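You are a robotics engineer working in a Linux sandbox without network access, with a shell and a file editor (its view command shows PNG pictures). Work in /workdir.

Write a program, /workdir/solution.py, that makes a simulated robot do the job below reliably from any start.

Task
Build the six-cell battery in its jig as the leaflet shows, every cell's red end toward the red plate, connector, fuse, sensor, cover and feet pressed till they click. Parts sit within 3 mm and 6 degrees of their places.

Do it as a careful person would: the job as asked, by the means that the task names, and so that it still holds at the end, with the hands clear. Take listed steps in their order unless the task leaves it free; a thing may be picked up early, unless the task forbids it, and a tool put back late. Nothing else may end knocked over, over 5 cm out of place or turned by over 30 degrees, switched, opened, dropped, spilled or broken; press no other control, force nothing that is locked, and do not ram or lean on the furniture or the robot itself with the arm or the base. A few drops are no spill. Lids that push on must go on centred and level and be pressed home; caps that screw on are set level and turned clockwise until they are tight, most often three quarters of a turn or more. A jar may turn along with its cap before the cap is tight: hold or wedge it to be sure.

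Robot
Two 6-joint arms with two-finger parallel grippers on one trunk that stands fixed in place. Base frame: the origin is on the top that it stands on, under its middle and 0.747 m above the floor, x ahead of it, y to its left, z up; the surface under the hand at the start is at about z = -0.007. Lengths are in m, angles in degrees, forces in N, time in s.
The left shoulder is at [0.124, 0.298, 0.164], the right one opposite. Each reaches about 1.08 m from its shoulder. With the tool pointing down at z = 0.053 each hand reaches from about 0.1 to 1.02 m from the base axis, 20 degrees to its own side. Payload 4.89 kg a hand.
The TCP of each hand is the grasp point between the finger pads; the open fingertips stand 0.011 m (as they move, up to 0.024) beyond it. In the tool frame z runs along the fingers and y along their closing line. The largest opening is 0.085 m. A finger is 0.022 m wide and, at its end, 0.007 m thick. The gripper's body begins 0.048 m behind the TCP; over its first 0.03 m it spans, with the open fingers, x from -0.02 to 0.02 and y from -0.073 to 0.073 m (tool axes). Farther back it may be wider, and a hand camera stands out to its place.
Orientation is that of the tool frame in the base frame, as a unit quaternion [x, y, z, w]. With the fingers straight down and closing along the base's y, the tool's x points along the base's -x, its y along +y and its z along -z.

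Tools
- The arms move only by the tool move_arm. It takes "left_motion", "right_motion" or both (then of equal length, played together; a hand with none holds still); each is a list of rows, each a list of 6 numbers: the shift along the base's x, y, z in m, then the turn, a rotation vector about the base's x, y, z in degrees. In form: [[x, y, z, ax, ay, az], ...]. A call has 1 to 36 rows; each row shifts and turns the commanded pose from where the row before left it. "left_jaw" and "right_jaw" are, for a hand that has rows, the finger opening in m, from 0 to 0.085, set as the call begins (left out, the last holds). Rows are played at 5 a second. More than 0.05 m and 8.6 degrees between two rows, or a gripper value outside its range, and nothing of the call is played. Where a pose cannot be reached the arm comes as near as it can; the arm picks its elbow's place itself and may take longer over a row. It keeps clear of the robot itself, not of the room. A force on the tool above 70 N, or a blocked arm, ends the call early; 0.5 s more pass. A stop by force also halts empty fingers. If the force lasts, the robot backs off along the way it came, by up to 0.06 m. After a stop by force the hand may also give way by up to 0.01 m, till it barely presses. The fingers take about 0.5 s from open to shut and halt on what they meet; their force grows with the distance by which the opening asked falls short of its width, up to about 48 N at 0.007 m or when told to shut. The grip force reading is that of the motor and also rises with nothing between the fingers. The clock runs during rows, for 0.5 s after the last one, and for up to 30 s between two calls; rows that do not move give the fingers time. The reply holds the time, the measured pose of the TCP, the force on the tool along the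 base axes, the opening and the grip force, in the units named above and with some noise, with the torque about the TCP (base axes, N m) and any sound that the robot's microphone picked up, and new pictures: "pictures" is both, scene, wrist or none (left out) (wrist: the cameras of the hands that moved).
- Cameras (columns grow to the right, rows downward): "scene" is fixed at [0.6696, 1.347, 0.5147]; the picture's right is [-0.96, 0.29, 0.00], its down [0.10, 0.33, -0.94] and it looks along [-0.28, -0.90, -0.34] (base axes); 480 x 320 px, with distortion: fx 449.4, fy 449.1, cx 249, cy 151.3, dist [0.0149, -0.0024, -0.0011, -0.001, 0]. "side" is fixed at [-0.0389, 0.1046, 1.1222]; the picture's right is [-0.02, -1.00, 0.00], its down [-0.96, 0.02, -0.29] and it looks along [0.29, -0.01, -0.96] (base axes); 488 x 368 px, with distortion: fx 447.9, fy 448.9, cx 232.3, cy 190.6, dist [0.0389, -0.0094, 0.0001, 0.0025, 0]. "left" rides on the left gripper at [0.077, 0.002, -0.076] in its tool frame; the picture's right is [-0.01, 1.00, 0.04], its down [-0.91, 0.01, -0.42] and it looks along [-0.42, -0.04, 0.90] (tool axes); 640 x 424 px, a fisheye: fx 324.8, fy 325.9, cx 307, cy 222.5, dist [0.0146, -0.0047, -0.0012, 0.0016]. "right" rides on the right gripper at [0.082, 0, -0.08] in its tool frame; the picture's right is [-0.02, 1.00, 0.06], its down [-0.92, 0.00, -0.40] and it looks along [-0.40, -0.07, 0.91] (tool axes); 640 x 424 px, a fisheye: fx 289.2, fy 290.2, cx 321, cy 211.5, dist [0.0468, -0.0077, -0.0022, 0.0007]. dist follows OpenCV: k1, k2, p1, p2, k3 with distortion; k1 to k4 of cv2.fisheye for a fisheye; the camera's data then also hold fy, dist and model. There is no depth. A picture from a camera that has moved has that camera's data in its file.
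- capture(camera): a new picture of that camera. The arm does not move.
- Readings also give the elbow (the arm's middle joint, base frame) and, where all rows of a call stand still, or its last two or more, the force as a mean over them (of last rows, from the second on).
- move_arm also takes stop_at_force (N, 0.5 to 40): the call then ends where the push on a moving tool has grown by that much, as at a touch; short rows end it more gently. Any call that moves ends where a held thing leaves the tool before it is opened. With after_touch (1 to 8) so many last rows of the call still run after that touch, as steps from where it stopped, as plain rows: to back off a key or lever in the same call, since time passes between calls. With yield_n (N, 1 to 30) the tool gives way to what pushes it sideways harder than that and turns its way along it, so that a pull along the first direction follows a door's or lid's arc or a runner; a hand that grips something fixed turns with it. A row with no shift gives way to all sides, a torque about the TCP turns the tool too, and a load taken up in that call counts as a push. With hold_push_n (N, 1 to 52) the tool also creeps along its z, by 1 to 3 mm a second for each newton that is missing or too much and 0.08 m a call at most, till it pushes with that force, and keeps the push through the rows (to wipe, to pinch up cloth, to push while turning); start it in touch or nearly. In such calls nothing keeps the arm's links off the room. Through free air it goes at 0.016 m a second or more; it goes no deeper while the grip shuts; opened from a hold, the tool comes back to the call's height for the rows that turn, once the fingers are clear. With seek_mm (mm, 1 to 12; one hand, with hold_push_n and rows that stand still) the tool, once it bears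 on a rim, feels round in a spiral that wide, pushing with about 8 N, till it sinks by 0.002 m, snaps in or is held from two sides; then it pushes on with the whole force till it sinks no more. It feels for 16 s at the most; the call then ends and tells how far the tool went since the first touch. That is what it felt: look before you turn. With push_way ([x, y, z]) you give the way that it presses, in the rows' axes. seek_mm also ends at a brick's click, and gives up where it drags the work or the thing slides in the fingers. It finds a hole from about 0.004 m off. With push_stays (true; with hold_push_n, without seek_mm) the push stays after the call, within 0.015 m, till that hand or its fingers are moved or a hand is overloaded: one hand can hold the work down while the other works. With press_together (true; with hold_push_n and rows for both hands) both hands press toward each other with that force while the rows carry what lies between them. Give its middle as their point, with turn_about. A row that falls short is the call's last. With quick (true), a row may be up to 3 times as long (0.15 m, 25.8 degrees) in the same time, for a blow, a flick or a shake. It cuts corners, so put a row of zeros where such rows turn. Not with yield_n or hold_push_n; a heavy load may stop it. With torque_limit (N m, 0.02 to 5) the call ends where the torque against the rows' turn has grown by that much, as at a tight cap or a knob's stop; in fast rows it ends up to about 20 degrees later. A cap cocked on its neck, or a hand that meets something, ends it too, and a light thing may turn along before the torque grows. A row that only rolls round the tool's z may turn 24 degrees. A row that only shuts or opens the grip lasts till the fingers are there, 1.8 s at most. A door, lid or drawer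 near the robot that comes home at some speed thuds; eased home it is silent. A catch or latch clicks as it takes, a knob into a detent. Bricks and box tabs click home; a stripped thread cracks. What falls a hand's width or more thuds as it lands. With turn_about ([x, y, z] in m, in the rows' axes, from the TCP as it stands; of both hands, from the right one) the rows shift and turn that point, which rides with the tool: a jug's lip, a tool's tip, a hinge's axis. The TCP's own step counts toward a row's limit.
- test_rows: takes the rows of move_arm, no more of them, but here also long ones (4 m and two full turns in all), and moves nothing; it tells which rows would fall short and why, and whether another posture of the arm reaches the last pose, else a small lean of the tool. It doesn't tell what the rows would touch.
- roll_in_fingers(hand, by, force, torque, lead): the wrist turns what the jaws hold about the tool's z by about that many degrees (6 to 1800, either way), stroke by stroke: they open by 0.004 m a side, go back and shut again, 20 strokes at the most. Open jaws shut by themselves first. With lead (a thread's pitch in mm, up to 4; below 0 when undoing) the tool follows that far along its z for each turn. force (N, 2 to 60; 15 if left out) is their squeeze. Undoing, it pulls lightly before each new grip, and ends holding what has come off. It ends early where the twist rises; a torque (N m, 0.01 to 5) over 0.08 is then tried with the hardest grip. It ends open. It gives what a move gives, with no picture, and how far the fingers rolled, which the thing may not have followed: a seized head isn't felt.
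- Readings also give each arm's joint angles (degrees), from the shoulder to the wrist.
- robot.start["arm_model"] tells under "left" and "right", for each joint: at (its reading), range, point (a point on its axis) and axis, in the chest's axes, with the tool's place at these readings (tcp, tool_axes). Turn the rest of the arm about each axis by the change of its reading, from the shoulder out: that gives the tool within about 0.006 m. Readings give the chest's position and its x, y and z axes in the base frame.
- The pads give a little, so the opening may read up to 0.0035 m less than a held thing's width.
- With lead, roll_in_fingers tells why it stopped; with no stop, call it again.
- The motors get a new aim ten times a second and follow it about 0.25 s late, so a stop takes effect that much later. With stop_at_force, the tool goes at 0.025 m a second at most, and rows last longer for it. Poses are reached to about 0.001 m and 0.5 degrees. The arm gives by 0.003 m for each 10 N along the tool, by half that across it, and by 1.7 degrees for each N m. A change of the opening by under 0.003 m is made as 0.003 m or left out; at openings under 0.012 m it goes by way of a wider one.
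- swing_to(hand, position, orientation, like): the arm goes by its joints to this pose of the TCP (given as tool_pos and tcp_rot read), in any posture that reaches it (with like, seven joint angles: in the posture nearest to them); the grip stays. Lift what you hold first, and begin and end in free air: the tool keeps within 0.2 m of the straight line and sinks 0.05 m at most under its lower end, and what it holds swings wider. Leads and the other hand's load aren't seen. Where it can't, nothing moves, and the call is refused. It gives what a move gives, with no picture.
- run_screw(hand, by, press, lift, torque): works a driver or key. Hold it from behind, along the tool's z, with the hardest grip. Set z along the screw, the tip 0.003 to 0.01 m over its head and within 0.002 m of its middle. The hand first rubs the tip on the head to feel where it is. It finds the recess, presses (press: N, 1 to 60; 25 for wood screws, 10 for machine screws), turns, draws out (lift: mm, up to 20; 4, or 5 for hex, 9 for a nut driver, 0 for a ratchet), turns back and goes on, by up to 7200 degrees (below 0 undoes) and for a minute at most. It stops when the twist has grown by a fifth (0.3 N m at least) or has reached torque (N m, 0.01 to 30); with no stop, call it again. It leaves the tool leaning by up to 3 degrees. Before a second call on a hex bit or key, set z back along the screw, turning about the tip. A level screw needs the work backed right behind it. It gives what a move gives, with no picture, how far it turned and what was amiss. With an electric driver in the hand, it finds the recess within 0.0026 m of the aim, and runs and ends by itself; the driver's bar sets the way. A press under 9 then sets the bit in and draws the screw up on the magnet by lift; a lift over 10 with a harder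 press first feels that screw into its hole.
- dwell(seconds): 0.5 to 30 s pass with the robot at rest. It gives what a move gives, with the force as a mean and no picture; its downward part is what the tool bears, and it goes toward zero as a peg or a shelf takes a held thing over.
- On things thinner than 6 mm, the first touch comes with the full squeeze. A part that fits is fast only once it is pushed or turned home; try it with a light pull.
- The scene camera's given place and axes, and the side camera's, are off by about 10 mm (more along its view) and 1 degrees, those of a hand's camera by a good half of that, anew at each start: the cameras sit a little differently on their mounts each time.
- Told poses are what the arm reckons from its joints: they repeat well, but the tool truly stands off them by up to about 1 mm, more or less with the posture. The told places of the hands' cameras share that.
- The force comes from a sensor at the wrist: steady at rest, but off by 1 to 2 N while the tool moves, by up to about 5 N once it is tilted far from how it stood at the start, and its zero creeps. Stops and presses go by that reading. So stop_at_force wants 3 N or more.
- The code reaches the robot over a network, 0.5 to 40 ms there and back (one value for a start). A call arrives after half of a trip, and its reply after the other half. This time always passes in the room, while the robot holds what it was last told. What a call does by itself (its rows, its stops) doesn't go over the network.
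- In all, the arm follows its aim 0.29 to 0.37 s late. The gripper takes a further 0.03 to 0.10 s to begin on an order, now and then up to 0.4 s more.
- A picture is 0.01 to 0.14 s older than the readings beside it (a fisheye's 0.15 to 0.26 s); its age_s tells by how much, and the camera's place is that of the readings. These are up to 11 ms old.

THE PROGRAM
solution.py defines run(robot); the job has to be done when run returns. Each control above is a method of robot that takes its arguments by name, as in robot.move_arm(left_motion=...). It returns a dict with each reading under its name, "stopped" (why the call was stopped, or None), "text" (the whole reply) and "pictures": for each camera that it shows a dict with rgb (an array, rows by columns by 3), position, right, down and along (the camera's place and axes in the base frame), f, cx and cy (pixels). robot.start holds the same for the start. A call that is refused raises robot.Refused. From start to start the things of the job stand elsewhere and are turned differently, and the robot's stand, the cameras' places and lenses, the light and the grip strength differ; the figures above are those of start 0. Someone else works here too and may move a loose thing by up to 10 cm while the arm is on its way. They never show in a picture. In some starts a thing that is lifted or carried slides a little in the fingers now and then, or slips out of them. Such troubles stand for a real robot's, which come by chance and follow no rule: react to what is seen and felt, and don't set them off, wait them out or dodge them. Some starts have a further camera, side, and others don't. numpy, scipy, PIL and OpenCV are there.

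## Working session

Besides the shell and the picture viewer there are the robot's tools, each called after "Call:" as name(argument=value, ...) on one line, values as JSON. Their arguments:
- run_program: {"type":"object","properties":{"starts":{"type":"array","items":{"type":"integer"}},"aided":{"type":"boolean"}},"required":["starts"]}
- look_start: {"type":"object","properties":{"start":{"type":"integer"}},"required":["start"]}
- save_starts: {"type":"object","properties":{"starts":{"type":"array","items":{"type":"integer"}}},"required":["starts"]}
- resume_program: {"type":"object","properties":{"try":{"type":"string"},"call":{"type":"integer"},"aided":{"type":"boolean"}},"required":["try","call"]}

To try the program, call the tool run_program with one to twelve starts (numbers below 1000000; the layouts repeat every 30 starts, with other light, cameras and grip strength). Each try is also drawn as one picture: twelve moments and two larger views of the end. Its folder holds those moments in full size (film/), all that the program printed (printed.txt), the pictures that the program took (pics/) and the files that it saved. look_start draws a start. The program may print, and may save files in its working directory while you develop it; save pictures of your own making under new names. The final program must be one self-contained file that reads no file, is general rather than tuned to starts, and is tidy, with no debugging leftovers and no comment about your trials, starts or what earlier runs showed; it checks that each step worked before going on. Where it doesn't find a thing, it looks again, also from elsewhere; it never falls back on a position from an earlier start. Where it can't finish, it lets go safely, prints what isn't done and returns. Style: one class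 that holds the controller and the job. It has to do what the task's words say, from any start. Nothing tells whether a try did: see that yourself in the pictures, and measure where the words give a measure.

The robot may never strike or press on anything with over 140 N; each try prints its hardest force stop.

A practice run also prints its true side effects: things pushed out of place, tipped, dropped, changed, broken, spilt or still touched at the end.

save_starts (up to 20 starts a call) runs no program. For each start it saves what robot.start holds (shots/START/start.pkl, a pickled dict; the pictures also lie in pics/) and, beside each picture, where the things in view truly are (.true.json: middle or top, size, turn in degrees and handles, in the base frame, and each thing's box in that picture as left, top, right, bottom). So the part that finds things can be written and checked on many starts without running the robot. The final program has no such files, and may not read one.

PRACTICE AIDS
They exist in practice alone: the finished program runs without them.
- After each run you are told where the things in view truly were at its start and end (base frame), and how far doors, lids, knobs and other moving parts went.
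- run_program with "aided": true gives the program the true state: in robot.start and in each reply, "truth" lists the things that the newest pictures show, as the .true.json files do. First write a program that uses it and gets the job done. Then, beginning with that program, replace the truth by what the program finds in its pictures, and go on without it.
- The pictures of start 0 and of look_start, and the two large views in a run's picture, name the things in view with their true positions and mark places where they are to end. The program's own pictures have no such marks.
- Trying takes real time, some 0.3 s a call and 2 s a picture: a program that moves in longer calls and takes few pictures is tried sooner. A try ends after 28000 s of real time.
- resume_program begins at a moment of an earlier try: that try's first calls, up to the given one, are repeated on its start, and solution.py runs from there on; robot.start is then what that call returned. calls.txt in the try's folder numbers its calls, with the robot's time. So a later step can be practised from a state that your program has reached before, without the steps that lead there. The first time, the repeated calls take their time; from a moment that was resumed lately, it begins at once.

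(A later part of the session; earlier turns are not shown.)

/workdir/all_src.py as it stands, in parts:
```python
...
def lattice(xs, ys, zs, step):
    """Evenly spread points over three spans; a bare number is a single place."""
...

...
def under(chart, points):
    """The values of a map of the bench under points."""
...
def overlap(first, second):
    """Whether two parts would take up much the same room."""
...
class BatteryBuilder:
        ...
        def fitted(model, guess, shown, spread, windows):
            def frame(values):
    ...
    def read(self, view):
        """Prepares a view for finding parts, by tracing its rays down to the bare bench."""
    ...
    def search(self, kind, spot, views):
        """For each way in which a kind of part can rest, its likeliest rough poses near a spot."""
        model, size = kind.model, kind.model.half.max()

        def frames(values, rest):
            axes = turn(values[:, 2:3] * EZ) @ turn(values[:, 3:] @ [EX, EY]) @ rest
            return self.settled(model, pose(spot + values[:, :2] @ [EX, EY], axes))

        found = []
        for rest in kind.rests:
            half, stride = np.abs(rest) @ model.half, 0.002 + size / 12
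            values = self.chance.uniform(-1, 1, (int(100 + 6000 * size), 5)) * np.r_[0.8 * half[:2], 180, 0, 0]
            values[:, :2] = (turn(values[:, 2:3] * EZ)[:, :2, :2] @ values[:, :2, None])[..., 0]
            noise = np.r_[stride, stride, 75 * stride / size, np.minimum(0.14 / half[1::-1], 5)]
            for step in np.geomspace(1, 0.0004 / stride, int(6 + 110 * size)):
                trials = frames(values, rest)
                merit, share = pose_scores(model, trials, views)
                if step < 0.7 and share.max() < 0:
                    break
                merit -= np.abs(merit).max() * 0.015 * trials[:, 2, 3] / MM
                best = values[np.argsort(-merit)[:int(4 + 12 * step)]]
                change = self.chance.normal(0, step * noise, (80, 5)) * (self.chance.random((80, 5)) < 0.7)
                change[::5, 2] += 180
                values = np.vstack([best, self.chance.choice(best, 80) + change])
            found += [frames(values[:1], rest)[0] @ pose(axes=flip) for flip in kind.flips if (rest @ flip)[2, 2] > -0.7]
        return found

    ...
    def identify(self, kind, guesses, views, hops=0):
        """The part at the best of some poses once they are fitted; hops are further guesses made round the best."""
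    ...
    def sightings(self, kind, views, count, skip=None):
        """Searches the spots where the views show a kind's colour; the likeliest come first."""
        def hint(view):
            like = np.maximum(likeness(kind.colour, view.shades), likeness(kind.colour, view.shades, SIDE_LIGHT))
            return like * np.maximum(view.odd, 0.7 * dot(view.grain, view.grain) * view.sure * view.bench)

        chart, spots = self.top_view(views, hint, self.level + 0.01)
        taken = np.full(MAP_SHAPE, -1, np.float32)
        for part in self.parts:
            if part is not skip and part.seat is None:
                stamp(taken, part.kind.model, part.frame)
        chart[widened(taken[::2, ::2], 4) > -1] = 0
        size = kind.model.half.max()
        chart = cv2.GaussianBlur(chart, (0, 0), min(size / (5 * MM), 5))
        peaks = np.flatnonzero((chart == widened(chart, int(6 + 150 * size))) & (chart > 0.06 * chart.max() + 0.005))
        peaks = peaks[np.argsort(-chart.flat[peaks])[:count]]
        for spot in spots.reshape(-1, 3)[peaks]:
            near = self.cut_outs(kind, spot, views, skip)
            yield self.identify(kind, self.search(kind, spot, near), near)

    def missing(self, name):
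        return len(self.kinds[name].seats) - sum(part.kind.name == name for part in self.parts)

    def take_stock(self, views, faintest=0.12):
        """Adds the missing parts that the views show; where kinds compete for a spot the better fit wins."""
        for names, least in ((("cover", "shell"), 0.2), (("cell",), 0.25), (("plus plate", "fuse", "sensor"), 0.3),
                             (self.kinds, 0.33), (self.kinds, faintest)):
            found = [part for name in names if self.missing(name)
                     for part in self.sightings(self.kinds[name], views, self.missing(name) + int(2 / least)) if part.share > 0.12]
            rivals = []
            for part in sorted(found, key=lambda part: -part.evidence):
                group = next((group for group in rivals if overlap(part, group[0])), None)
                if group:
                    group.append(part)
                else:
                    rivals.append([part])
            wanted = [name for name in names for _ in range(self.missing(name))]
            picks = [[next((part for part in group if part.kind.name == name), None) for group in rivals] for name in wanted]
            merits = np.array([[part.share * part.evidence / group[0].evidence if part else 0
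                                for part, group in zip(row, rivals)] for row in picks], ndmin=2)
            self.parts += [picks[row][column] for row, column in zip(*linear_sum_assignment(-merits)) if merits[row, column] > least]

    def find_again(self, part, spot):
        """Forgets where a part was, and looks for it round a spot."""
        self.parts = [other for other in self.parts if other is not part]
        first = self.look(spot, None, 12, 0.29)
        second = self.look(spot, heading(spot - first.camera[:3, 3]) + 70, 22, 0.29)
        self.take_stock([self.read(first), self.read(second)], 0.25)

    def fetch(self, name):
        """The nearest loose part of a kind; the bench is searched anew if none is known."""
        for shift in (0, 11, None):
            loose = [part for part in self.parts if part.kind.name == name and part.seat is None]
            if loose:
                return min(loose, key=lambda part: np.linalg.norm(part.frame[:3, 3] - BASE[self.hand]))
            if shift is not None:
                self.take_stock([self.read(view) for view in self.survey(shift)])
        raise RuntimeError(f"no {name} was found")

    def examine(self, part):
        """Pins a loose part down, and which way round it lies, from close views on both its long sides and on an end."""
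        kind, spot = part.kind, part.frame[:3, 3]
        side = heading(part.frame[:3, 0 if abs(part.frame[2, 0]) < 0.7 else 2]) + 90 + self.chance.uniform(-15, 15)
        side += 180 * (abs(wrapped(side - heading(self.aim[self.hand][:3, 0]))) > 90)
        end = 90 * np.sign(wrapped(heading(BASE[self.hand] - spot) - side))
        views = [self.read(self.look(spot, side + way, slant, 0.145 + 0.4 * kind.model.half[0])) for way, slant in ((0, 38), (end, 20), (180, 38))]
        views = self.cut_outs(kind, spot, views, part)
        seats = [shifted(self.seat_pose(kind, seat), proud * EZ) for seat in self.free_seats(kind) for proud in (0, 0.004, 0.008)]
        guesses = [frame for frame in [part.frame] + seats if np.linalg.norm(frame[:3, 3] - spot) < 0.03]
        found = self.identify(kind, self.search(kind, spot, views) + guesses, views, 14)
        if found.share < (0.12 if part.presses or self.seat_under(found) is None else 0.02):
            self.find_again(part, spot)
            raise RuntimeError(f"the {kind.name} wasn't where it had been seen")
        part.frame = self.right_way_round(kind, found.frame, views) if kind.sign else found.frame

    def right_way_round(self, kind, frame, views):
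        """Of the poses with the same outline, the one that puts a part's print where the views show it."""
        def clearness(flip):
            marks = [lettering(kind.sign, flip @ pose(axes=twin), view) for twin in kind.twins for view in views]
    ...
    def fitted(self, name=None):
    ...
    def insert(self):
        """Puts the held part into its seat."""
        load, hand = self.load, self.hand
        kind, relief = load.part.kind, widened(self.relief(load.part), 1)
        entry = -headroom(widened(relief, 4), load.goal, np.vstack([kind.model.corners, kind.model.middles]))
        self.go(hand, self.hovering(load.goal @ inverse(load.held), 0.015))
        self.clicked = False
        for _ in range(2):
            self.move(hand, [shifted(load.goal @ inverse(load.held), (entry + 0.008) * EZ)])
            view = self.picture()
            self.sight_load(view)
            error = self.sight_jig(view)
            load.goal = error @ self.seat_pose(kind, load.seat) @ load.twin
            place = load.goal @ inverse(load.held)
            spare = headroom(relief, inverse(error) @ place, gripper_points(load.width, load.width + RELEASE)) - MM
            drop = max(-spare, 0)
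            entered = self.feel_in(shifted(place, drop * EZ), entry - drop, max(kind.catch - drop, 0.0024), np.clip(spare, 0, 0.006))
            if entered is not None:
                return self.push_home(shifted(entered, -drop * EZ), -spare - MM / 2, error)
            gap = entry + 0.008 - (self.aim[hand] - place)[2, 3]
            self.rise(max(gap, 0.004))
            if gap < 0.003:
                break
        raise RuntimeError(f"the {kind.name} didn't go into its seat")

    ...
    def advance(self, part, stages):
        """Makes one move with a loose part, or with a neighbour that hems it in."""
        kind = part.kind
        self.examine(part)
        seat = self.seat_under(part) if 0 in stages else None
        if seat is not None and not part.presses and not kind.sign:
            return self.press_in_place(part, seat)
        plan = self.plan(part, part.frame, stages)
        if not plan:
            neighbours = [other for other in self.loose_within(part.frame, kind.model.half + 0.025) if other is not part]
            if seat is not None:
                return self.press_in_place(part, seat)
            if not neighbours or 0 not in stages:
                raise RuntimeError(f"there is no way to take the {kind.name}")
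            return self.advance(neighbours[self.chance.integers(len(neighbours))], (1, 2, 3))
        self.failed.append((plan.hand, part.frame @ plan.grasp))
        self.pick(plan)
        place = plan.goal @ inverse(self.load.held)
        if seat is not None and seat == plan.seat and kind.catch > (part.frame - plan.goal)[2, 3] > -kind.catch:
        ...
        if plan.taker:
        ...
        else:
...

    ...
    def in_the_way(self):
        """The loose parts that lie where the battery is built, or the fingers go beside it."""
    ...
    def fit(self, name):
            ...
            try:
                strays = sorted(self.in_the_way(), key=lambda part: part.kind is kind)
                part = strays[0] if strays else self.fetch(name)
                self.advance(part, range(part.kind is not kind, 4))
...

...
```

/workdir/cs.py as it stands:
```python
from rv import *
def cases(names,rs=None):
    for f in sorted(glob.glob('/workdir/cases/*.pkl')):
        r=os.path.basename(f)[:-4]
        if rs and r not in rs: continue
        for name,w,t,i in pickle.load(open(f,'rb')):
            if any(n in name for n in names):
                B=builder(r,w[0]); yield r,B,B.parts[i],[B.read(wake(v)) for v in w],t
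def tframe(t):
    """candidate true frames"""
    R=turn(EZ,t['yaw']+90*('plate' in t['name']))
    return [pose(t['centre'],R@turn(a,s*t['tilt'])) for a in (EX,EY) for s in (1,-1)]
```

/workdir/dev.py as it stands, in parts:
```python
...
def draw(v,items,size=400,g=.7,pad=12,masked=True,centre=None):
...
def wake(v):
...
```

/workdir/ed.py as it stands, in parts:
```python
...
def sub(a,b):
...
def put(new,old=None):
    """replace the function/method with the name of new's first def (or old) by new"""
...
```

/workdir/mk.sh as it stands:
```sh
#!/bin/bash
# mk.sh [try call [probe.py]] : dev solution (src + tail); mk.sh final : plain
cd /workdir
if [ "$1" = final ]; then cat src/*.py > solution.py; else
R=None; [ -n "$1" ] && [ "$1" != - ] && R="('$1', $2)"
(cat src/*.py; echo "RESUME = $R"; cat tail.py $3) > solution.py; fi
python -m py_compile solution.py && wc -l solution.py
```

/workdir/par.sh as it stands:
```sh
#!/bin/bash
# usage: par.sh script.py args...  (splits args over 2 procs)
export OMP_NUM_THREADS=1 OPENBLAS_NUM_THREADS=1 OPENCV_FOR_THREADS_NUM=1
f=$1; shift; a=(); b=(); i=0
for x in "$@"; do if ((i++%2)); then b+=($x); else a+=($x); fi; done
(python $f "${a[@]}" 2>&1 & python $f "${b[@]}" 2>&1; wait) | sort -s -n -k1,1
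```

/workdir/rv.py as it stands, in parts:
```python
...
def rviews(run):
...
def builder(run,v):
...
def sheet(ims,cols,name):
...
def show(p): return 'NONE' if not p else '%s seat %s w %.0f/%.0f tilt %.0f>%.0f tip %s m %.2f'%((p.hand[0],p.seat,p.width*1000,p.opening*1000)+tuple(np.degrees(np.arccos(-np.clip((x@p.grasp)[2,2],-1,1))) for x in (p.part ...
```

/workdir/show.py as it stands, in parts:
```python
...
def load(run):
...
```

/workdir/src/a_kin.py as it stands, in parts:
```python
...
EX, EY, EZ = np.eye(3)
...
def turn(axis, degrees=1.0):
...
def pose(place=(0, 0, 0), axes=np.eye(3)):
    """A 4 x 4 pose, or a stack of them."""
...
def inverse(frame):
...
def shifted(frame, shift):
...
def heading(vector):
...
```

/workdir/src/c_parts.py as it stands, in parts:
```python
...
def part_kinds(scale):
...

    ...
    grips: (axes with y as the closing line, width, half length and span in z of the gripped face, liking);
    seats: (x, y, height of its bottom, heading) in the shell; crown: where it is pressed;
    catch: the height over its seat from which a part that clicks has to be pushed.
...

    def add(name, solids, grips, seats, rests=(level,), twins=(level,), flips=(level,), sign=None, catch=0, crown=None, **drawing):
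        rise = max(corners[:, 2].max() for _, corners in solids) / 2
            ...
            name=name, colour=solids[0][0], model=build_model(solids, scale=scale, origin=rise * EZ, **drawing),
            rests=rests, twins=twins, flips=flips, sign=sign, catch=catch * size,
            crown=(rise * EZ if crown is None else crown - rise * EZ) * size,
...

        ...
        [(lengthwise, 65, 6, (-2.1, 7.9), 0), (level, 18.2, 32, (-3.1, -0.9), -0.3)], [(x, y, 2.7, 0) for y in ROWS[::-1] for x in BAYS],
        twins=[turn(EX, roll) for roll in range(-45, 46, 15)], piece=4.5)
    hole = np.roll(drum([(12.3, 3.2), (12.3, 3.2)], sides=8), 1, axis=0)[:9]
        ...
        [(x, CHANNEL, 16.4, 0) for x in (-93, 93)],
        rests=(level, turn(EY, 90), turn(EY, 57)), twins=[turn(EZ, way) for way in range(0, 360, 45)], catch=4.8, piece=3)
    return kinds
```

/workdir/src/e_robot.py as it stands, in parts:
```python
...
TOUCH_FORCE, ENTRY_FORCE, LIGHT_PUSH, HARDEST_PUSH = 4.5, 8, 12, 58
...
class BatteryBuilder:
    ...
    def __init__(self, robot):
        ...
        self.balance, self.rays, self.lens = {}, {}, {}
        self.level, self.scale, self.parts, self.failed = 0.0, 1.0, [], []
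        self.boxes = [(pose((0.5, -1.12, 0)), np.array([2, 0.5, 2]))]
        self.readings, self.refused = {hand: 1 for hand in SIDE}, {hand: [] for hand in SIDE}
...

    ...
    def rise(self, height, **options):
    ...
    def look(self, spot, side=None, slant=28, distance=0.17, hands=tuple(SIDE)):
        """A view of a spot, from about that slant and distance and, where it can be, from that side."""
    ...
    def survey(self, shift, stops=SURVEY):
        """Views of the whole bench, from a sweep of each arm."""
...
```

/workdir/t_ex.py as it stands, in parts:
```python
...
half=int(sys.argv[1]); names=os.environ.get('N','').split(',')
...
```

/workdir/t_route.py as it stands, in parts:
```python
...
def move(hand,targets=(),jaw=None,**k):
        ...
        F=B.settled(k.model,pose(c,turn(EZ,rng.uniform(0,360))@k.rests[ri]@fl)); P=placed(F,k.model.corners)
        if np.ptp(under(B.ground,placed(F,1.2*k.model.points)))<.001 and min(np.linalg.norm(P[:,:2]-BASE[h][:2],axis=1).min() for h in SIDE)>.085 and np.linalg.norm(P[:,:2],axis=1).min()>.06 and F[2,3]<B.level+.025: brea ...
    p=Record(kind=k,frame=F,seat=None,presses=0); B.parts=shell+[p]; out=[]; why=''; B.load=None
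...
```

```bash
cd /workdir && cat > t2.py <<'E'
from ed import *
put('''
    def take_stock(self, views, faintest=0.12):
        """Adds the missing parts that the views show; where kinds compete for a spot the better fit wins."""
        for names, least in ((("cover", "shell"), 0.2), (("cell",), 0.25), (("plus plate", "fuse", "sensor"), 0.3),
                             (self.kinds, 0.33), (self.kinds, faintest)):
            found = [part for name in names if self.missing(name)
                     for part in self.sightings(self.kinds[name], views, self.missing(name) + int(2 / max(least, 0.12)))
                     if part.share > min(least, 0.12)]
            rivals = []
            for part in sorted(found, key=lambda part: -part.evidence):
                group = next((group for group in rivals if overlap(part, group[0])), None)
                if group:
                    group.append(part)
                else:
                    rivals.append([part])
            wanted = [name for name in names for _ in range(self.missing(name))]
            picks = [[next((part for part in group if part.kind.name == name), None) for group in rivals] for name in wanted]
            merits = np.array([[part.share * part.evidence / group[0].evidence if part else 0
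                                for part, group in zip(row, rivals)] for row in picks], ndmin=2)
            self.parts += [picks[row][column] for row, column in zip(*linear_sum_assignment(-merits)) if merits[row, column] > least]

    def look_round(self, spot):
        """Adds the missing parts that two wide views of a spot show."""
        first = self.look(spot, None, 12, 0.29)
        second = self.look(spot, heading(spot - first.camera[:3, 3]) + 70, 22, 0.29)
        self.take_stock([self.read(first), self.read(second)], 0.25)
''')
put('''
    def find_again(self, part, spot):
        """Forgets where a part was, and looks for it round a spot."""
        self.parts = [other for other in self.parts if other is not part]
        self.look_round(spot)

    def check_jig(self):
        """Looks for parts that have come to lie on the jig; each is taken for the nearest one of its kind."""
        known, self.parts = self.parts, self.fitted()
        try:
            self.look_round(self.jig[:3, 3])
            strays = self.in_the_way()
        finally:
            self.parts = known
        for stray in strays:
            alike = [part for part in self.parts if part.kind is stray.kind and part.seat is None]
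            alike.sort(key=lambda part: np.linalg.norm((part.frame - stray.frame)[:3, 3]))
            if alike and (overlap(stray, alike[0]) or not self.missing(stray.kind.name)):
                self.parts = [part for part in self.parts if part is not alike[0]]
        self.parts, self.jig_checked = self.parts + strays, True
''')
sub("""            yield self.identify(kind, self.search(kind, spot, near), near)""",
"""            part = self.identify(kind, self.search(kind, spot, near), near)
            part.share *= 0.4 ** sum(name == kind.name and np.linalg.norm(part.frame[:3, 3] - place) < 0.015 for name, place in self.dismissed)
            yield part""")
sub("        return len(self.kinds[name].seats) - sum(part.kind.name == name for part in self.parts)","        return max(len(self.kinds[name].seats) - sum(part.kind.name == name for part in self.parts), 0)")
sub("self.take_stock([self.read(view) for view in self.survey(shift)])","self.take_stock([self.read(view) for view in self.survey(self.chance.uniform(*shift))], 0.03)")
sub("for shift in (0, 11, None):","for shift in ((-3, 5), (7, 15), None):")
sub("""            self.find_again(part, spot)
            raise RuntimeError(f"the {kind.name} wasn't""","""            self.find_again(part, spot)
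            self.dismissed.append((kind.name, spot))
            raise RuntimeError(f"the {kind.name} wasn't""")
sub("        self.level, self.scale, self.parts, self.failed = 0.0, 1.0, [], []\n","        self.level, self.scale, self.jig_checked = 0.0, 1.0, False\n        self.parts, self.failed, self.dismissed = [], [], []\n")
sub("""            self.move(hand, [shifted(load.goal @ inverse(load.held), (entry + 0.008) * EZ)])
            view""","""            if self.move(hand, [shifted(load.goal @ inverse(load.held), (entry + 0.008) * EZ)], stop_at_force=ENTRY_FORCE):
                self.rise(0.005)
            view""")
sub("""        raise RuntimeError(f"the {kind.name} didn't go into its seat")""","""        self.jig_checked = False
        raise RuntimeError(f"the {kind.name} didn't go into its seat")""")
sub("""            try:
                strays = sorted""","""            try:
                if not self.jig_checked:
                    self.check_jig()
                strays = sorted""")
sub("""            if not neighbours or 0 not in stages:
""","""            if not neighbours or 0 not in stages:
                self.failed = []
""")
E
python t2.py; sed -i 's/and F\[2,3\]<B.level+.025: break/and F[2,3]<B.level+.025 and under(B.paint,P).min()>0: break/' t_route.py; grep -n "def overlap" -A8 src/*.py; cat > t1.py <<'E'
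from rv import *
run='016_start36'; V=[v for v in rviews(run) if 2413<v.n<=2445 and v.tag=='examine']; B=builder(run,V[-1]); k=B.kinds['cell']; F=pose((0.383,0.1,0.024))
sheet([draw(wake(v),[],330,centre=(k.model,F),pad=40) for v in V],3,'x')
E
python t1.py
```

```text
src/b_shape.py:135:def overlap(first, second):
src/b_shape.py-136-    """Whether two parts would take up much the same room."""
src/b_shape.py-137-    return any(np.mean(box_gap(placed(a.frame, a.kind.model.points), b.frame, b.kind.model.half) < 2 * MM) > 0.4
src/b_shape.py-138-               for a, b in ((first, second), (second, first)))
src/b_shape.py-139-
src/b_shape.py-140-
src/b_shape.py-141-def gripper_points(*openings):
src/b_shape.py-142-    """Points, in the tool frame, on whatever of the gripper may meet the bench first."""
src/b_shape.py-143-    points = [lattice((-38, 38), (-45, 45), -66, 20)]
```

View /workdir/v/x.png

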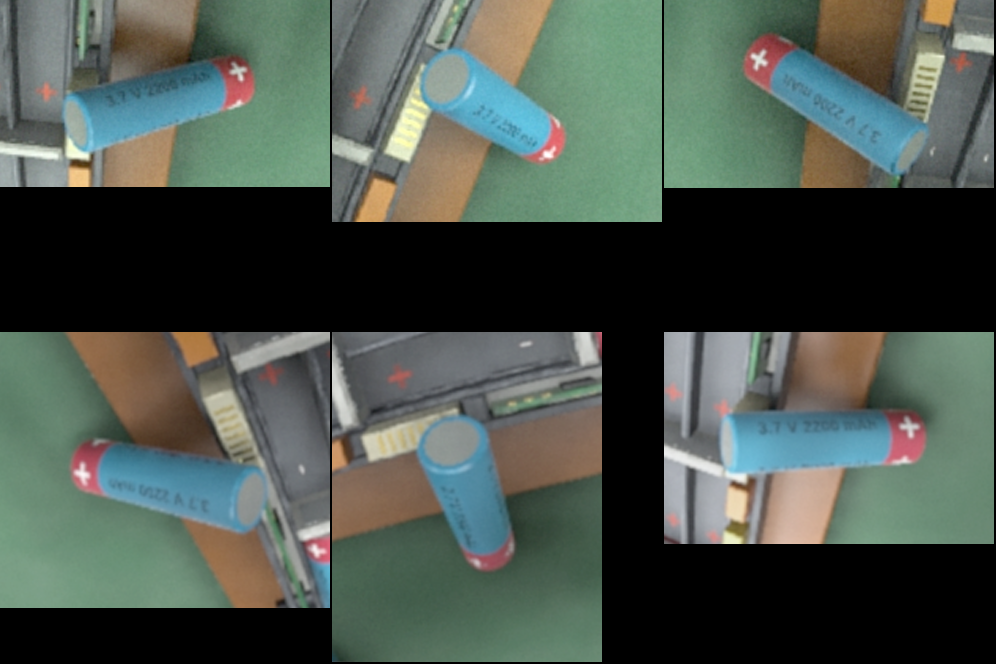

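```bash
cd /workdir && cat > t2.py <<'E'
from ed import *
sub("""            values = self.chance.uniform(-1, 1, (int(100 + 6000 * size), 5)) * np.r_[0.8 * half[:2], 180, 0, 0]
""","""            values = self.chance.uniform(-1, 1, (int((100 + 6000 * size) * (1 + slope / 30)), 5)) * np.r_[0.8 * half[:2], 180, slope, slope]
            values[:int(100 + 6000 * size), 3:] = 0
""")
sub("""        model, size = kind.model, kind.model.half.max()

        def frames""","""        model, size = kind.model, kind.model.half.max()
        slope = min(50 * np.ptp(under(self.ground, spot + lattice((-size, size), (-size, size), 0, size / 6))) / size, 50) * (size < 0.06)

        def frames""")
sub("np.minimum(0.14 / half[1::-1], 5)]","np.minimum(0.14 / half[1::-1], 5) + slope / 8]")
sub("""        part.frame = self.right_way_round(kind, found.frame, views) if kind.sign else found.frame
""","""        part.frame = self.right_way_round(kind, found.frame, views) if kind.sign else found.frame
        if kind.axis is not None:
            rolled = part.frame @ pose(axes=turn(np.outer(range(0, 360, 2), kind.axis)))
            part.frame = rolled[np.argmax(rolled[:, 2, 2] - rolled[:, 2, 0])]
""")
sub("sign=None, catch=0,","sign=None, axis=None, catch=0,")
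sub("flips=flips, sign=sign, catch=catch * size,","flips=flips, sign=sign, axis=axis, catch=catch * size,")
sub("range(-45, 46, 15)], piece","range(-45, 46, 15)], axis=EX, piece")
sub("range(0, 360, 45)], catch=4.8","range(0, 360, 45)], axis=EZ, catch=4.8")
sub("    seats: (x, y, height of its bottom, heading) in the shell; crown","    axis: what a round part rolls about; seats: (x, y, height of its bottom, heading) in the shell; crown")
E
cat t_ex.py mkcases.py; python mkcases.py 016; R=016 timeout 280 ./par.sh t_ex.py 0 1 | cut -c1-150; python t2.py
```

```text
"""t_ex.py half names... ; prints cases where examine is off"""
from cs import *
half=int(sys.argv[1]); names=os.environ.get('N','').split(',')
rs=[os.path.basename(f)[:-4] for f in sorted(glob.glob('cases/%s*.pkl'%os.environ.get('R','')))][half::2]; res={}; n=0; t0=time.time(); sh={}
for r,B,p,w,t in cases(names,rs):
    it=iter(w[:3] if len(w)>2 else [w[0],altered(w[0],clear=0*w[0].clear),w[1]]); B.look=lambda *a:next(it); B.read=lambda v:v; B.find_again=lambda *a:0; n+=1; name=p.kind.name
    if p.seat is not None: continue
    try: B.examine(p)
    except RuntimeError as e: print(r,w[0].n,name,'LOST',t and t['tilt']); continue
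    res[r,w[0].n]=p.frame
    if w[0].n==179: continue
    if t:
        d=(p.frame[:3,3]-t['centre'])*1000; tilt=np.degrees(np.arccos(np.clip(p.frame[2,2],-1,1))); yaw=wrapped(heading(p.frame[:3,0])-t['yaw']-90*('plate' in name))
        bad=np.linalg.norm(d)>2.2 or name!='cell' and abs(tilt-t['tilt'])>7 or name!='foot' and abs(p.frame[2,0])<.7 and min(abs(yaw),999 if name in('cell','shell','cover') else 180-abs(yaw))>6
        if bad: print(r,w[0].n,name,'d',d.round(1),'tilt %.0f true %d yaw %.0f'%(tilt,t['tilt'],yaw),'up',p.frame[2,:3].round(1))
pickle.dump(res,open('cases/res%d.bin'%half,'wb')); print(999,n,'cases %.0fs'%(time.time()-t0))
"""cases/<run>.pkl : list of (name, state, views(png), truth, part index) for examine; DS starts get a pseudo run dir"""
from ev import *
import t_find
for r in runs(*sys.argv[1:]) if sys.argv[1]!='DS' else []:
    out=[]; seen=set()
    for r,name,w,i in events(['examine'],[''],[r]):
        p=w[0].state['parts'][i]; c=[t for t in (tnear(v,name,p.frame[:3,3]) for v in w[::-1]) if t and np.linalg.norm(t['centre']-p.frame[:3,3])<.02]
        t=c[0] if c else None
        key=(name,tuple(np.round(np.array(t['centre'])/.004)),t['tilt']//30) if t else (name,tuple(np.round(p.frame[:2,3]/.02)))
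        if len(w)>1 and key not in seen: seen.add(key); out.append((name,w,t,i))
    pickle.dump(out,open('cases/%s.pkl'%r,'wb')); print(r,len(out))
if sys.argv[1]=='DS':
  for s in DS:
    B,w,vs,T=t_find.setup(s); B.take_stock(w); d='runs/000_start%d'%s; os.makedirs(d,exist_ok=True); big=('ground','paint','fussy','surface','rays')
    open(d+'/big.bin','wb').write(zlib.compress(pickle.dumps({k:getattr(B,k) for k in big}),1)); open(d+'/log.txt','w')
    st={k:v for k,v in vars(B).items() if k not in big+('robot','reply','kinds','jig_shape')}; st['parts']=[altered(p,kind=p.kind.name) for p in B.parts]
    G={}; out=[]
    for k,v in enumerate(vs):
        if isinstance(v.tag,tuple): v.n=k; v.state=st; G.setdefault(v.tag,[]).append(v)
    for tag,g in G.items():
        name=t_find.short(tag[0]); c=[(np.linalg.norm(p.frame[:3,3]-tag[1]),i) for i,p in enumerate(B.parts) if p.kind.name==name]
        if len(g)>1 and c and min(c)[0]<.02:
            t=tnear(g[0],name,np.array(tag[1])); out.append((name,g,t if t and np.linalg.norm(np.subtract(t['centre'],tag[1]))<.02 else None,min(c)[1]))
    pickle.dump(out,open('cases/000_start%d.pkl'%s,'wb')); print(s,len(out),flush=True)
016_start32 12
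016_start33 24
016_start34 21
016_start36 35
016_start48 29
016_start51 23
016_start48 426 link plate d [0.1 0.  0.1] tilt 96 true 95 yaw 115 up [-0.2  1.  -0.1]
016_start48 551 link plate d [ 0.3 -0.7 -0.4] tilt 90 true 90 yaw -148 up [-0.  1. -0.]
016_start48 1485 foot LOST None
016_start36 387 board LOST None
016_start36 525 board LOST None
016_start36 579 board LOST None
016_start36 597 board LOST None
016_start36 801 board LOST None
016_start36 1476 fuse LOST None
016_start36 2416 cell d [-2.6  0.  -3.7] tilt 16 true 41 yaw 4 up [-0.2  0.1  1. ]
016_start36 2486 cell d [ 0.1  4.9 -4.3] tilt 24 true 37 yaw -26 up [-0.2 -0.4  0.9]
999 62 cases 112s
999 82 cases 138s
```

```bash
cd /workdir && R=016 timeout 400 ./par.sh t_ex.py 0 1 | cut -c1-150
```

```text
016_start48 426 link plate d [0.2 0.  0. ] tilt 96 true 95 yaw 115 up [-0.2  1.  -0.1]
016_start48 551 link plate d [ 0.3 -0.7 -0.4] tilt 90 true 90 yaw -148 up [-0.  1. -0.]
016_start48 1485 foot LOST None
016_start36 387 board LOST None
016_start36 525 board LOST None
016_start36 579 board LOST None
016_start36 597 board LOST None
016_start36 801 board LOST None
016_start36 1476 fuse LOST None
999 62 cases 107s
999 82 cases 133s
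```

```bash
cd /workdir; ./mk.sh; df -h /workdir | tail -1; du -sh runs cases
```

```text
2022 solution.py
/dev/vda        252G  5.8G   76G   8% /
3.7G	runs
528M	cases
```

Call:
run_program(starts=[45,46,50,52,53,54,55,56], aided=true)

```text
start 45: the program ran to its end; ended at 1264 s after 1120 calls; force stops 0; side effects: none; picture: runs/017_start45/film.png
truly, at the start (base frame, m): battery shell middle [0.177, 0.026, 0.008], turned 90.0 degrees; minus plate middle [0.409, 0.029, 0.01], turned -159.0 degrees; link plate middle [0.333, 0.165, 0.013], turned -120.0 degrees; link plate middle [0.312, 0.126, 0.013], turned 121.0 degrees; plus plate middle [0.102, 0.245, 0.007], turned -32.0 degrees; battery cell middle [0.115, -0.142, 0.007], turned 150.0 degrees; battery cell middle [0.277, -0.305, 0.013], turned 165.0 degrees; battery cell middle [0.351, -0.382, 0.013], turned 175.0 degrees; battery cell middle [0.379, -0.093, 0.007], turned -112.0 degrees; battery cell middle [0.489, -0.456, 0.007], turned -67.0 degrees; battery cell middle [0.473, -0.5, 0.007], turned -45.0 degrees; protection board middle [0.413, -0.254, 0.007], turned -135.0 degrees; battery connector middle [0.187, -0.125, 0.002], turned 85.0 degrees; thermal fuse middle [0.127, -0.237, 0.002], turned -45.0 degrees; heat sensor middle [0.289, -0.389, 0.008], turned 43.0 degrees; battery cover middle [0.509, 0.186, 0.009], turned 103.0 degrees
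truly, at the end (base frame, m): battery shell middle [0.287, -0.123, 0.018], turned -96.0 degrees; minus plate middle [0.293, -0.016, 0.02], turned 84.0 degrees; link plate middle [0.285, -0.087, 0.02], turned 84.0 degrees; link plate middle [0.278, -0.158, 0.02], turned -96.0 degrees; plus plate middle [0.271, -0.229, 0.02], turned -96.0 degrees; battery cell middle [0.293, -0.124, 0.02], turned -96.0 degrees; battery cell middle [0.299, -0.053, 0.02], turned -96.0 degrees; battery cell middle [0.285, -0.194, 0.02], turned -96.0 degrees; battery cell middle [0.271, -0.122, 0.02], turned -96.0 degrees; battery cell middle [0.264, -0.192, 0.02], turned -96.0 degrees; battery cell middle [0.277, -0.051, 0.02], turned -96.0 degrees; protection board middle [0.313, -0.081, 0.02], turned 84.0 degrees; battery connector middle [0.307, -0.143, 0.023], turned -96.0 degrees; thermal fuse middle [0.304, -0.173, 0.021], turned 84.0 degrees; battery cover middle [0.287, -0.123, 0.026], turned -96.0 degrees; rubber foot middle [0.299, -0.218, 0.034], turned -66.0 degrees
fuse: the left arm stopped short: stopped in row 3 (left hand): the held thing left the tool; the commanded pose is now the measured one
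cell: a finger landed on something beside the cell
The battery is built.

start 46: the program ran to its end; ended at 1196 s after 1049 calls; force stops 0; side effects: none; picture: runs/017_start46/film.png
truly, at the start (base frame, m): battery shell middle [0.322, 0.361, 0.013], turned -78.0 degrees; minus plate middle [0.164, 0.074, 0.006], turned 128.0 degrees; link plate middle [0.217, 0.326, 0.012], turned 105.0 degrees; link plate middle [0.221, 0.232, 0.012], turned 119.0 degrees; plus plate middle [0.159, 0.277, 0.006], turned -162.0 degrees; battery cell middle [0.328, -0.146, 0.013], turned 44.0 degrees; battery cell middle [0.256, -0.31, 0.013], turned -173.0 degrees; battery cell middle [0.352, -0.415, 0.013], turned -52.0 degrees; battery cell middle [0.409, -0.042, 0.006], turned 81.0 degrees; battery cell middle [0.529, -0.261, 0.01], turned -13.0 degrees; battery cell middle [0.237, -0.197, 0.013], turned 95.0 degrees; protection board middle [0.208, -0.259, 0.01], turned 172.0 degrees; battery connector middle [0.382, -0.246, 0.007], turned -18.0 degrees; thermal fuse middle [0.334, -0.327, 0.007], turned -10.0 degrees; heat sensor middle [0.232, -0.06, 0.001], turned -30.0 degrees; battery cover middle [0.492, 0.403, 0.008], turned -6.0 degrees
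truly, at the end (base frame, m): battery shell middle [0.317, 0.03, 0.017], turned -86.0 degrees; minus plate middle [0.303, 0.142, 0.019], turned 94.0 degrees; link plate middle [0.308, 0.067, 0.019], turned -86.0 degrees; link plate middle [0.314, -0.009, 0.019], turned -86.0 degrees; plus plate middle [0.319, -0.084, 0.019], turned 94.0 degrees; battery cell middle [0.322, 0.029, 0.02], turned -86.0 degrees; battery cell middle [0.294, 0.103, 0.02], turned -86.0 degrees; battery cell middle [0.305, -0.047, 0.02], turned -86.0 degrees; battery cell middle [0.317, 0.105, 0.02], turned -86.0 degrees; battery cell middle [0.299, 0.028, 0.02], turned -86.0 degrees; battery cell middle [0.328, -0.045, 0.02], turned -86.0 degrees; protection board middle [0.336, 0.078, 0.02], turned -86.0 degrees; battery connector middle [0.341, 0.012, 0.022], turned 94.0 degrees; thermal fuse middle [0.343, -0.019, 0.02], turned -86.0 degrees; heat sensor middle [0.345, -0.043, 0.02], turned 94.0 degrees; battery cover middle [0.317, 0.03, 0.027], turned -86.0 degrees
connector: the left arm stopped short: stopped in row 20 (left hand): the held thing left the tool; the commanded pose is now the measured one
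The battery is built.

start 50: the program ran to its end; ended at 1178 s after 1017 calls; force stops 0; side effects: none; picture: runs/017_start50/film.png
truly, at the start (base frame, m): battery shell middle [0.454, 0.31, 0.01], turned 49.0 degrees; minus plate middle [0.338, 0.22, 0.009], turned 1.0 degrees; link plate middle [0.203, 0.37, 0.009], turned -127.0 degrees; link plate middle [0.235, 0.229, 0.009], turned 28.0 degrees; plus plate middle [0.158, 0.172, 0.003], turned -49.0 degrees; battery cell middle [0.081, -0.097, 0.004], turned -109.0 degrees; battery cell middle [0.569, -0.329, 0.004], turned -174.0 degrees; battery cell middle [0.327, -0.312, 0.01], turned 178.0 degrees; battery cell middle [0.133, -0.221, 0.004], turned -157.0 degrees; battery cell middle [0.437, -0.283, 0.01], turned 94.0 degrees; battery cell middle [0.398, -0.557, 0.004], turned -6.0 degrees; protection board middle [0.423, -0.004, 0.004], turned 104.0 degrees; battery connector middle [0.467, -0.053, -0.001], turned -176.0 degrees; thermal fuse middle [0.321, -0.261, 0.005], turned 41.0 degrees; heat sensor middle [0.627, -0.395, -0.001], turned -148.0 degrees; battery cover middle [0.272, 0.398, 0.007], turned -75.0 degrees
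truly, at the end (base frame, m): battery shell middle [0.316, -0.045, 0.014], turned -84.0 degrees; minus plate middle [0.301, 0.059, 0.016], turned 95.0 degrees; link plate middle [0.307, -0.011, 0.016], turned 96.0 degrees; link plate middle [0.314, -0.081, 0.016], turned -84.0 degrees; plus plate middle [0.321, -0.151, 0.016], turned -84.0 degrees; battery cell middle [0.329, -0.115, 0.017], turned -84.0 degrees; battery cell middle [0.307, -0.117, 0.017], turned -84.0 degrees; battery cell middle [0.321, -0.045, 0.017], turned -84.0 degrees; battery cell middle [0.314, 0.025, 0.017], turned -84.0 degrees; battery cell middle [0.3, -0.047, 0.017], turned -84.0 degrees; battery cell middle [0.293, 0.023, 0.017], turned -84.0 degrees; protection board middle [0.333, 0.0, 0.017], turned 95.0 degrees; battery connector middle [0.339, -0.061, 0.018], turned 95.0 degrees; thermal fuse middle [0.342, -0.091, 0.017], turned 95.0 degrees; heat sensor middle [0.344, -0.112, 0.016], turned -85.0 degrees; battery cover middle [0.316, -0.045, 0.023], turned -84.0 degrees
connector: the left arm stopped short: stopped in row 6 (left hand): the held thing left the tool; the commanded pose is now the measured one
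The battery is built.

start 52: the program ran to its end; ended at 1191 s after 968 calls; force stops 0; side effects: none; picture: runs/017_start52/film.png
truly, at the start (base frame, m): battery shell middle [0.488, 0.394, 0.014], turned 162.0 degrees; minus plate middle [0.611, 0.254, 0.007], turned 78.0 degrees; link plate middle [0.311, 0.492, 0.013], turned 15.0 degrees; link plate middle [0.331, 0.311, 0.013], turned -167.0 degrees; plus plate middle [0.175, 0.297, 0.007], turned -59.0 degrees; battery cell middle [0.284, -0.448, 0.011], turned -131.0 degrees; battery cell middle [0.34, -0.232, 0.015], turned -71.0 degrees; battery cell middle [0.054, -0.178, 0.008], turned 56.0 degrees; battery cell middle [0.229, -0.338, 0.015], turned 178.0 degrees; battery cell middle [0.266, -0.255, 0.015], turned 91.0 degrees; battery cell middle [0.379, -0.418, 0.015], turned 81.0 degrees; protection board middle [0.485, -0.321, 0.012], turned -33.0 degrees; battery connector middle [0.345, -0.344, 0.01], turned 12.0 degrees; thermal fuse middle [0.439, -0.105, 0.002], turned 139.0 degrees; heat sensor middle [0.389, -0.35, 0.009], turned 96.0 degrees; battery cover middle [0.453, 0.182, 0.01], turned -102.0 degrees
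truly, at the end (base frame, m): battery shell middle [0.333, 0.042, 0.019], turned -97.0 degrees; minus plate middle [0.341, 0.151, 0.025], turned -96.0 degrees; link plate middle [0.346, 0.133, 0.025], turned -19.0 degrees; link plate middle [0.331, 0.311, 0.013], turned -167.0 degrees; plus plate middle [0.175, 0.297, 0.007], turned -59.0 degrees; battery cell middle [0.445, -0.037, 0.008], turned 30.0 degrees; battery cell middle [0.196, 0.094, 0.008], turned 0.0 degrees; battery cell middle [0.188, -0.035, 0.008], turned 0.0 degrees; battery cell middle [0.217, 0.033, 0.008], turned 0.0 degrees; battery cell middle [0.266, -0.255, 0.015], turned 91.0 degrees; battery cell middle [0.379, -0.418, 0.015], turned 81.0 degrees; protection board middle [0.485, -0.321, 0.012], turned -33.0 degrees; battery connector middle [0.345, -0.344, 0.01], turned 12.0 degrees; thermal fuse middle [0.439, -0.105, 0.002], turned 139.0 degrees; heat sensor middle [0.389, -0.35, 0.009], turned 96.0 degrees; battery cover middle [0.453, 0.182, 0.01], turned -102.0 degrees
minus plate: the minus plate isn't home in its seat
minus plate: the minus plate wasn't where it had been seen
minus plate: the minus plate isn't home in its seat
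minus plate: the minus plate wasn't where it had been seen
minus plate: the minus plate wasn't where it had been seen
minus plate: the minus plate wasn't where it had been seen
minus plate: the minus plate wasn't where it had been seen
minus plate: the minus plate wasn't where it had been seen
minus plate: the minus plate wasn't where it had been seen
minus plate: the minus plate wasn't where it had been seen
minus plate: the minus plate wasn't where it had been seen
minus plate: the minus plate wasn't where it had been seen
minus plate: the minus plate wasn't where it had been seen
Stopping: the minus plate couldn't be fitted
Not fitted: minus plate, link plate, plus plate, board, connector, fuse, sensor, cell, cover, foot

start 53: the program ran to its end; ended at 1573 s after 1334 calls; force stops 0; side effects: none; picture: runs/017_start53/film.png
truly, at the start (base frame, m): battery shell middle [0.402, 0.347, 0.013], turned -58.0 degrees; minus plate middle [0.456, 0.049, 0.006], turned 119.0 degrees; link plate middle [0.367, 0.539, 0.006], turned 123.0 degrees; link plate middle [0.169, 0.365, 0.006], turned 2.0 degrees; plus plate middle [0.579, 0.306, 0.006], turned -151.0 degrees; battery cell middle [0.357, -0.138, 0.013], turned 87.0 degrees; battery cell middle [0.326, -0.433, 0.007], turned -104.0 degrees; battery cell middle [0.172, -0.097, 0.007], turned -98.0 degrees; battery cell middle [0.483, -0.469, 0.007], turned -146.0 degrees; battery cell middle [0.559, -0.245, 0.007], turned -109.0 degrees; battery cell middle [0.431, -0.049, 0.007], turned -151.0 degrees; protection board middle [0.428, -0.214, 0.012], turned -85.0 degrees; battery connector middle [0.24, -0.262, 0.007], turned 158.0 degrees; thermal fuse middle [0.243, -0.418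, 0.001], turned -150.0 degrees; heat sensor middle [0.149, 0.02, 0.001], turned -23.0 degrees; battery cover middle [0.245, 0.207, 0.008], turned -92.0 degrees
truly, at the end (base frame, m): battery shell middle [0.327, 0.058, 0.017], turned -91.0 degrees; minus plate middle [0.325, 0.164, 0.019], turned 89.0 degrees; plus plate middle [0.32, -0.048, 0.019], turned -91.0 degrees; battery cell middle [0.331, -0.013, 0.019], turned -91.0 degrees; battery cell middle [0.313, 0.129, 0.019], turned -91.0 degrees; battery cell middle [0.334, 0.128, 0.019], turned -91.0 degrees; battery cell middle [0.311, 0.058, 0.019], turned -91.0 degrees; battery cell middle [0.31, -0.013, 0.019], turned -91.0 degrees; battery cell middle [0.333, 0.057, 0.019], turned -91.0 degrees; protection board middle [0.35, 0.101, 0.019], turned -92.0 degrees; battery connector middle [0.349, 0.039, 0.021], turned -92.0 degrees; thermal fuse middle [0.348, 0.01, 0.02], turned -91.0 degrees; heat sensor middle [0.348, -0.012, 0.019], turned -91.0 degrees; battery cover middle [0.327, 0.058, 0.026], turned -91.0 degrees; rubber foot middle [0.351, 0.15, 0.033], turned -111.0 degrees; rubber foot middle [0.347, -0.035, 0.033], turned -109.0 degrees
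link plate: the right arm can't go that way
link plate: the left arm can't go that way
link plate: the right arm can't go that way
link plate: the left arm can't go that way
link plate: the right arm can't go that way
link plate: the left arm can't go that way
fuse: the fingers didn't close on the fuse
fuse: the fuse wasn't where it had been seen
The battery is built.

start 54: the program ran to its end; ended at 819 s after 601 calls; force stops 0; side effects: none; picture: runs/017_start54/film.png
truly, at the start (base frame, m): battery shell middle [0.339, 0.244, 0.009], turned -82.0 degrees; minus plate middle [0.174, -0.154, 0.002], turned 30.0 degrees; link plate middle [0.095, 0.285, -0.004], turned 154.0 degrees; link plate middle [0.175, 0.156, 0.008], turned 48.0 degrees; plus plate middle [-0.003, 0.142, 0.002], turned -107.0 degrees; battery cell middle [0.242, -0.249, 0.003], turned -9.0 degrees; battery cell middle [0.367, -0.031, 0.003], turned 158.0 degrees; battery cell middle [0.237, -0.374, 0.009], turned -94.0 degrees; battery cell middle [0.4, -0.178, 0.003], turned 9.0 degrees; battery cell middle [0.338, -0.243, 0.003], turned 175.0 degrees; battery cell middle [0.373, -0.618, 0.003], turned 85.0 degrees; protection board middle [0.56, -0.387, 0.003], turned 180.0 degrees; battery connector middle [0.294, -0.333, 0.005], turned 39.0 degrees; thermal fuse middle [0.367, -0.538, 0.004], turned -158.0 degrees; heat sensor middle [0.213, -0.457, -0.002], turned -6.0 degrees; battery cover middle [0.238, 0.213, 0.006], turned 108.0 degrees
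truly, at the end (base frame, m): battery shell middle [0.277, -0.094, 0.013], turned -79.0 degrees; minus plate middle [0.252, 0.01, 0.015], turned 101.0 degrees; link plate middle [0.095, 0.285, -0.004], turned 154.0 degrees; link plate middle [0.265, -0.06, 0.015], turned 101.0 degrees; plus plate middle [-0.003, 0.142, 0.002], turned -107.0 degrees; battery cell middle [0.242, -0.249, 0.003], turned -9.0 degrees; battery cell middle [0.367, -0.031, 0.003], turned 158.0 degrees; battery cell middle [0.237, -0.374, 0.009], turned -94.0 degrees; battery cell middle [0.4, -0.178, 0.003], turned 9.0 degrees; battery cell middle [0.338, -0.243, 0.003], turned 175.0 degrees; battery cell middle [0.373, -0.618, 0.003], turned 85.0 degrees; protection board middle [0.56, -0.387, 0.003], turned 180.0 degrees; battery connector middle [0.294, -0.333, 0.005], turned 39.0 degrees; thermal fuse middle [0.367, -0.538, 0.004], turned -158.0 degrees; heat sensor middle [0.213, -0.457, -0.002], turned -6.0 degrees; battery cover middle [0.289, 0.192, 0.006], turned 108.0 degrees
link plate: there is no way to take the link plate
link plate: there is no way to take the link plate
link plate: there is no way to take the link plate
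link plate: there is no way to take the link plate
link plate: there is no way to take the link plate
link plate: there is no way to take the link plate
link plate: there is no way to take the link plate
link plate: there is no way to take the link plate
link plate: there is no way to take the link plate
link plate: there is no way to take the link plate
link plate: there is no way to take the link plate
link plate: there is no way to take the link plate
link plate: there is no way to take the link plate
link plate: there is no way to take the link plate
link plate: there is no way to take the link plate
link plate: there is no way to take the link plate
link plate: there is no way to take the link plate
link plate: there is no way to take the link plate
link plate: there is no way to take the link plate
link plate: there is no way to take the link plate
link plate: there is no way to take the link plate
Stopping: the link plate couldn't be fitted
Not fitted: link plate, plus plate, board, connector, fuse, sensor, cell, cover, foot

start 55: the program ran to its end; ended at 1192 s after 1040 calls; force stops 0; side effects: none; picture: runs/017_start55/film.png
truly, at the start (base frame, m): battery shell middle [0.519, 0.235, 0.008], turned -127.0 degrees; minus plate middle [0.124, 0.181, 0.003], turned 77.0 degrees; link plate middle [0.24, 0.411, 0.003], turned 53.0 degrees; link plate middle [0.2, 0.026, 0.003], turned 55.0 degrees; plus plate middle [0.127, 0.246, 0.003], turned 98.0 degrees; battery cell middle [0.372, -0.272, 0.012], turned -102.0 degrees; battery cell middle [0.635, -0.351, 0.003], turned 108.0 degrees; battery cell middle [0.259, -0.404, 0.01], turned 30.0 degrees; battery cell middle [0.417, -0.11, 0.003], turned -80.0 degrees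; battery cell middle [0.352, -0.492, 0.01], turned -175.0 degrees; battery cell middle [0.488, -0.551, 0.01], turned 47.0 degrees; protection board middle [0.3, -0.565, 0.01], turned 24.0 degrees; battery connector middle [0.237, -0.185, -0.002], turned 137.0 degrees; thermal fuse middle [0.391, -0.337, 0.004], turned -128.0 degrees; heat sensor middle [0.226, -0.307, -0.002], turned 110.0 degrees; battery cover middle [0.312, 0.207, 0.008], turned -80.0 degrees
truly, at the end (base frame, m): battery shell middle [0.334, -0.104, 0.014], turned -87.0 degrees; minus plate middle [0.321, 0.008, 0.016], turned -87.0 degrees; link plate middle [0.33, -0.141, 0.016], turned -86.0 degrees; link plate middle [0.326, -0.067, 0.016], turned 94.0 degrees; plus plate middle [0.335, -0.216, 0.016], turned 93.0 degrees; battery cell middle [0.343, -0.178, 0.017], turned -87.0 degrees; battery cell middle [0.321, -0.18, 0.017], turned -87.0 degrees; battery cell middle [0.334, -0.029, 0.017], turned -87.0 degrees; battery cell middle [0.316, -0.105, 0.017], turned -86.0 degrees; battery cell middle [0.339, -0.103, 0.017], turned -86.0 degrees; battery cell middle [0.312, -0.03, 0.017], turned -87.0 degrees; protection board middle [0.354, -0.056, 0.017], turned -87.0 degrees; battery connector middle [0.358, -0.121, 0.019], turned -87.0 degrees; thermal fuse middle [0.36, -0.152, 0.017], turned 94.0 degrees; heat sensor middle [0.361, -0.175, 0.017], turned -86.0 degrees; battery cover middle [0.334, -0.104, 0.024], turned -86.0 degrees
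foot: the foot wasn't where it had been seen
The battery is built.

start 56: the program did not end by itself; ended at 77 s after 78 calls; force stops 0; side effects: none; picture: runs/017_start56/film.png
truly, at the start (base frame, m): battery shell middle [0.512, 0.34, 0.014], turned -88.0 degrees; minus plate middle [0.431, 0.054, 0.007], turned 177.0 degrees; link plate middle [0.263, 0.18, 0.012], turned -103.0 degrees; link plate middle [0.448, -0.016, 0.007], turned 71.0 degrees; plus plate middle [0.325, 0.393, 0.013], turned 97.0 degrees; battery cell middle [0.153, -0.095, 0.008], turned -179.0 degrees; battery cell middle [0.083, -0.193, 0.008], turned 9.0 degrees; battery cell middle [0.287, -0.543, 0.008], turned 152.0 degrees; battery cell middle [0.46, -0.14, 0.008], turned 108.0 degrees; battery cell middle [0.327, -0.267, 0.013], turned -114.0 degrees; battery cell middle [0.219, -0.444, 0.013], turned -111.0 degrees; protection board middle [0.187, -0.329, 0.002], turned 90.0 degrees; battery connector middle [0.317, -0.354, 0.008], turned 93.0 degrees; thermal fuse middle [0.53, -0.349, 0.003], turned 10.0 degrees; heat sensor middle [0.451, -0.541, 0.003], turned 153.0 degrees; battery cover middle [0.418, 0.262, 0.011], turned 90.0 degrees
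truly, at the end (base frame, m): battery shell middle [0.512, 0.34, 0.014], turned -88.0 degrees; minus plate middle [0.431, 0.054, 0.007], turned 177.0 degrees; link plate middle [0.263, 0.18, 0.012], turned -103.0 degrees; link plate middle [0.448, -0.016, 0.007], turned 71.0 degrees; plus plate middle [0.325, 0.393, 0.013], turned 97.0 degrees; battery cell middle [0.153, -0.095, 0.008], turned -179.0 degrees; battery cell middle [0.083, -0.193, 0.008], turned 9.0 degrees; battery cell middle [0.287, -0.543, 0.008], turned 152.0 degrees; battery cell middle [0.46, -0.14, 0.008], turned 108.0 degrees; battery cell middle [0.327, -0.267, 0.013], turned -114.0 degrees; battery cell middle [0.219, -0.444, 0.013], turned -111.0 degrees; protection board middle [0.187, -0.329, 0.002], turned 90.0 degrees; battery connector middle [0.317, -0.354, 0.008], turned 93.0 degrees; thermal fuse middle [0.53, -0.349, 0.003], turned 10.0 degrees; heat sensor middle [0.451, -0.541, 0.003], turned 153.0 degrees; battery cover middle [0.418, 0.262, 0.011], turned 90.0 degrees
```

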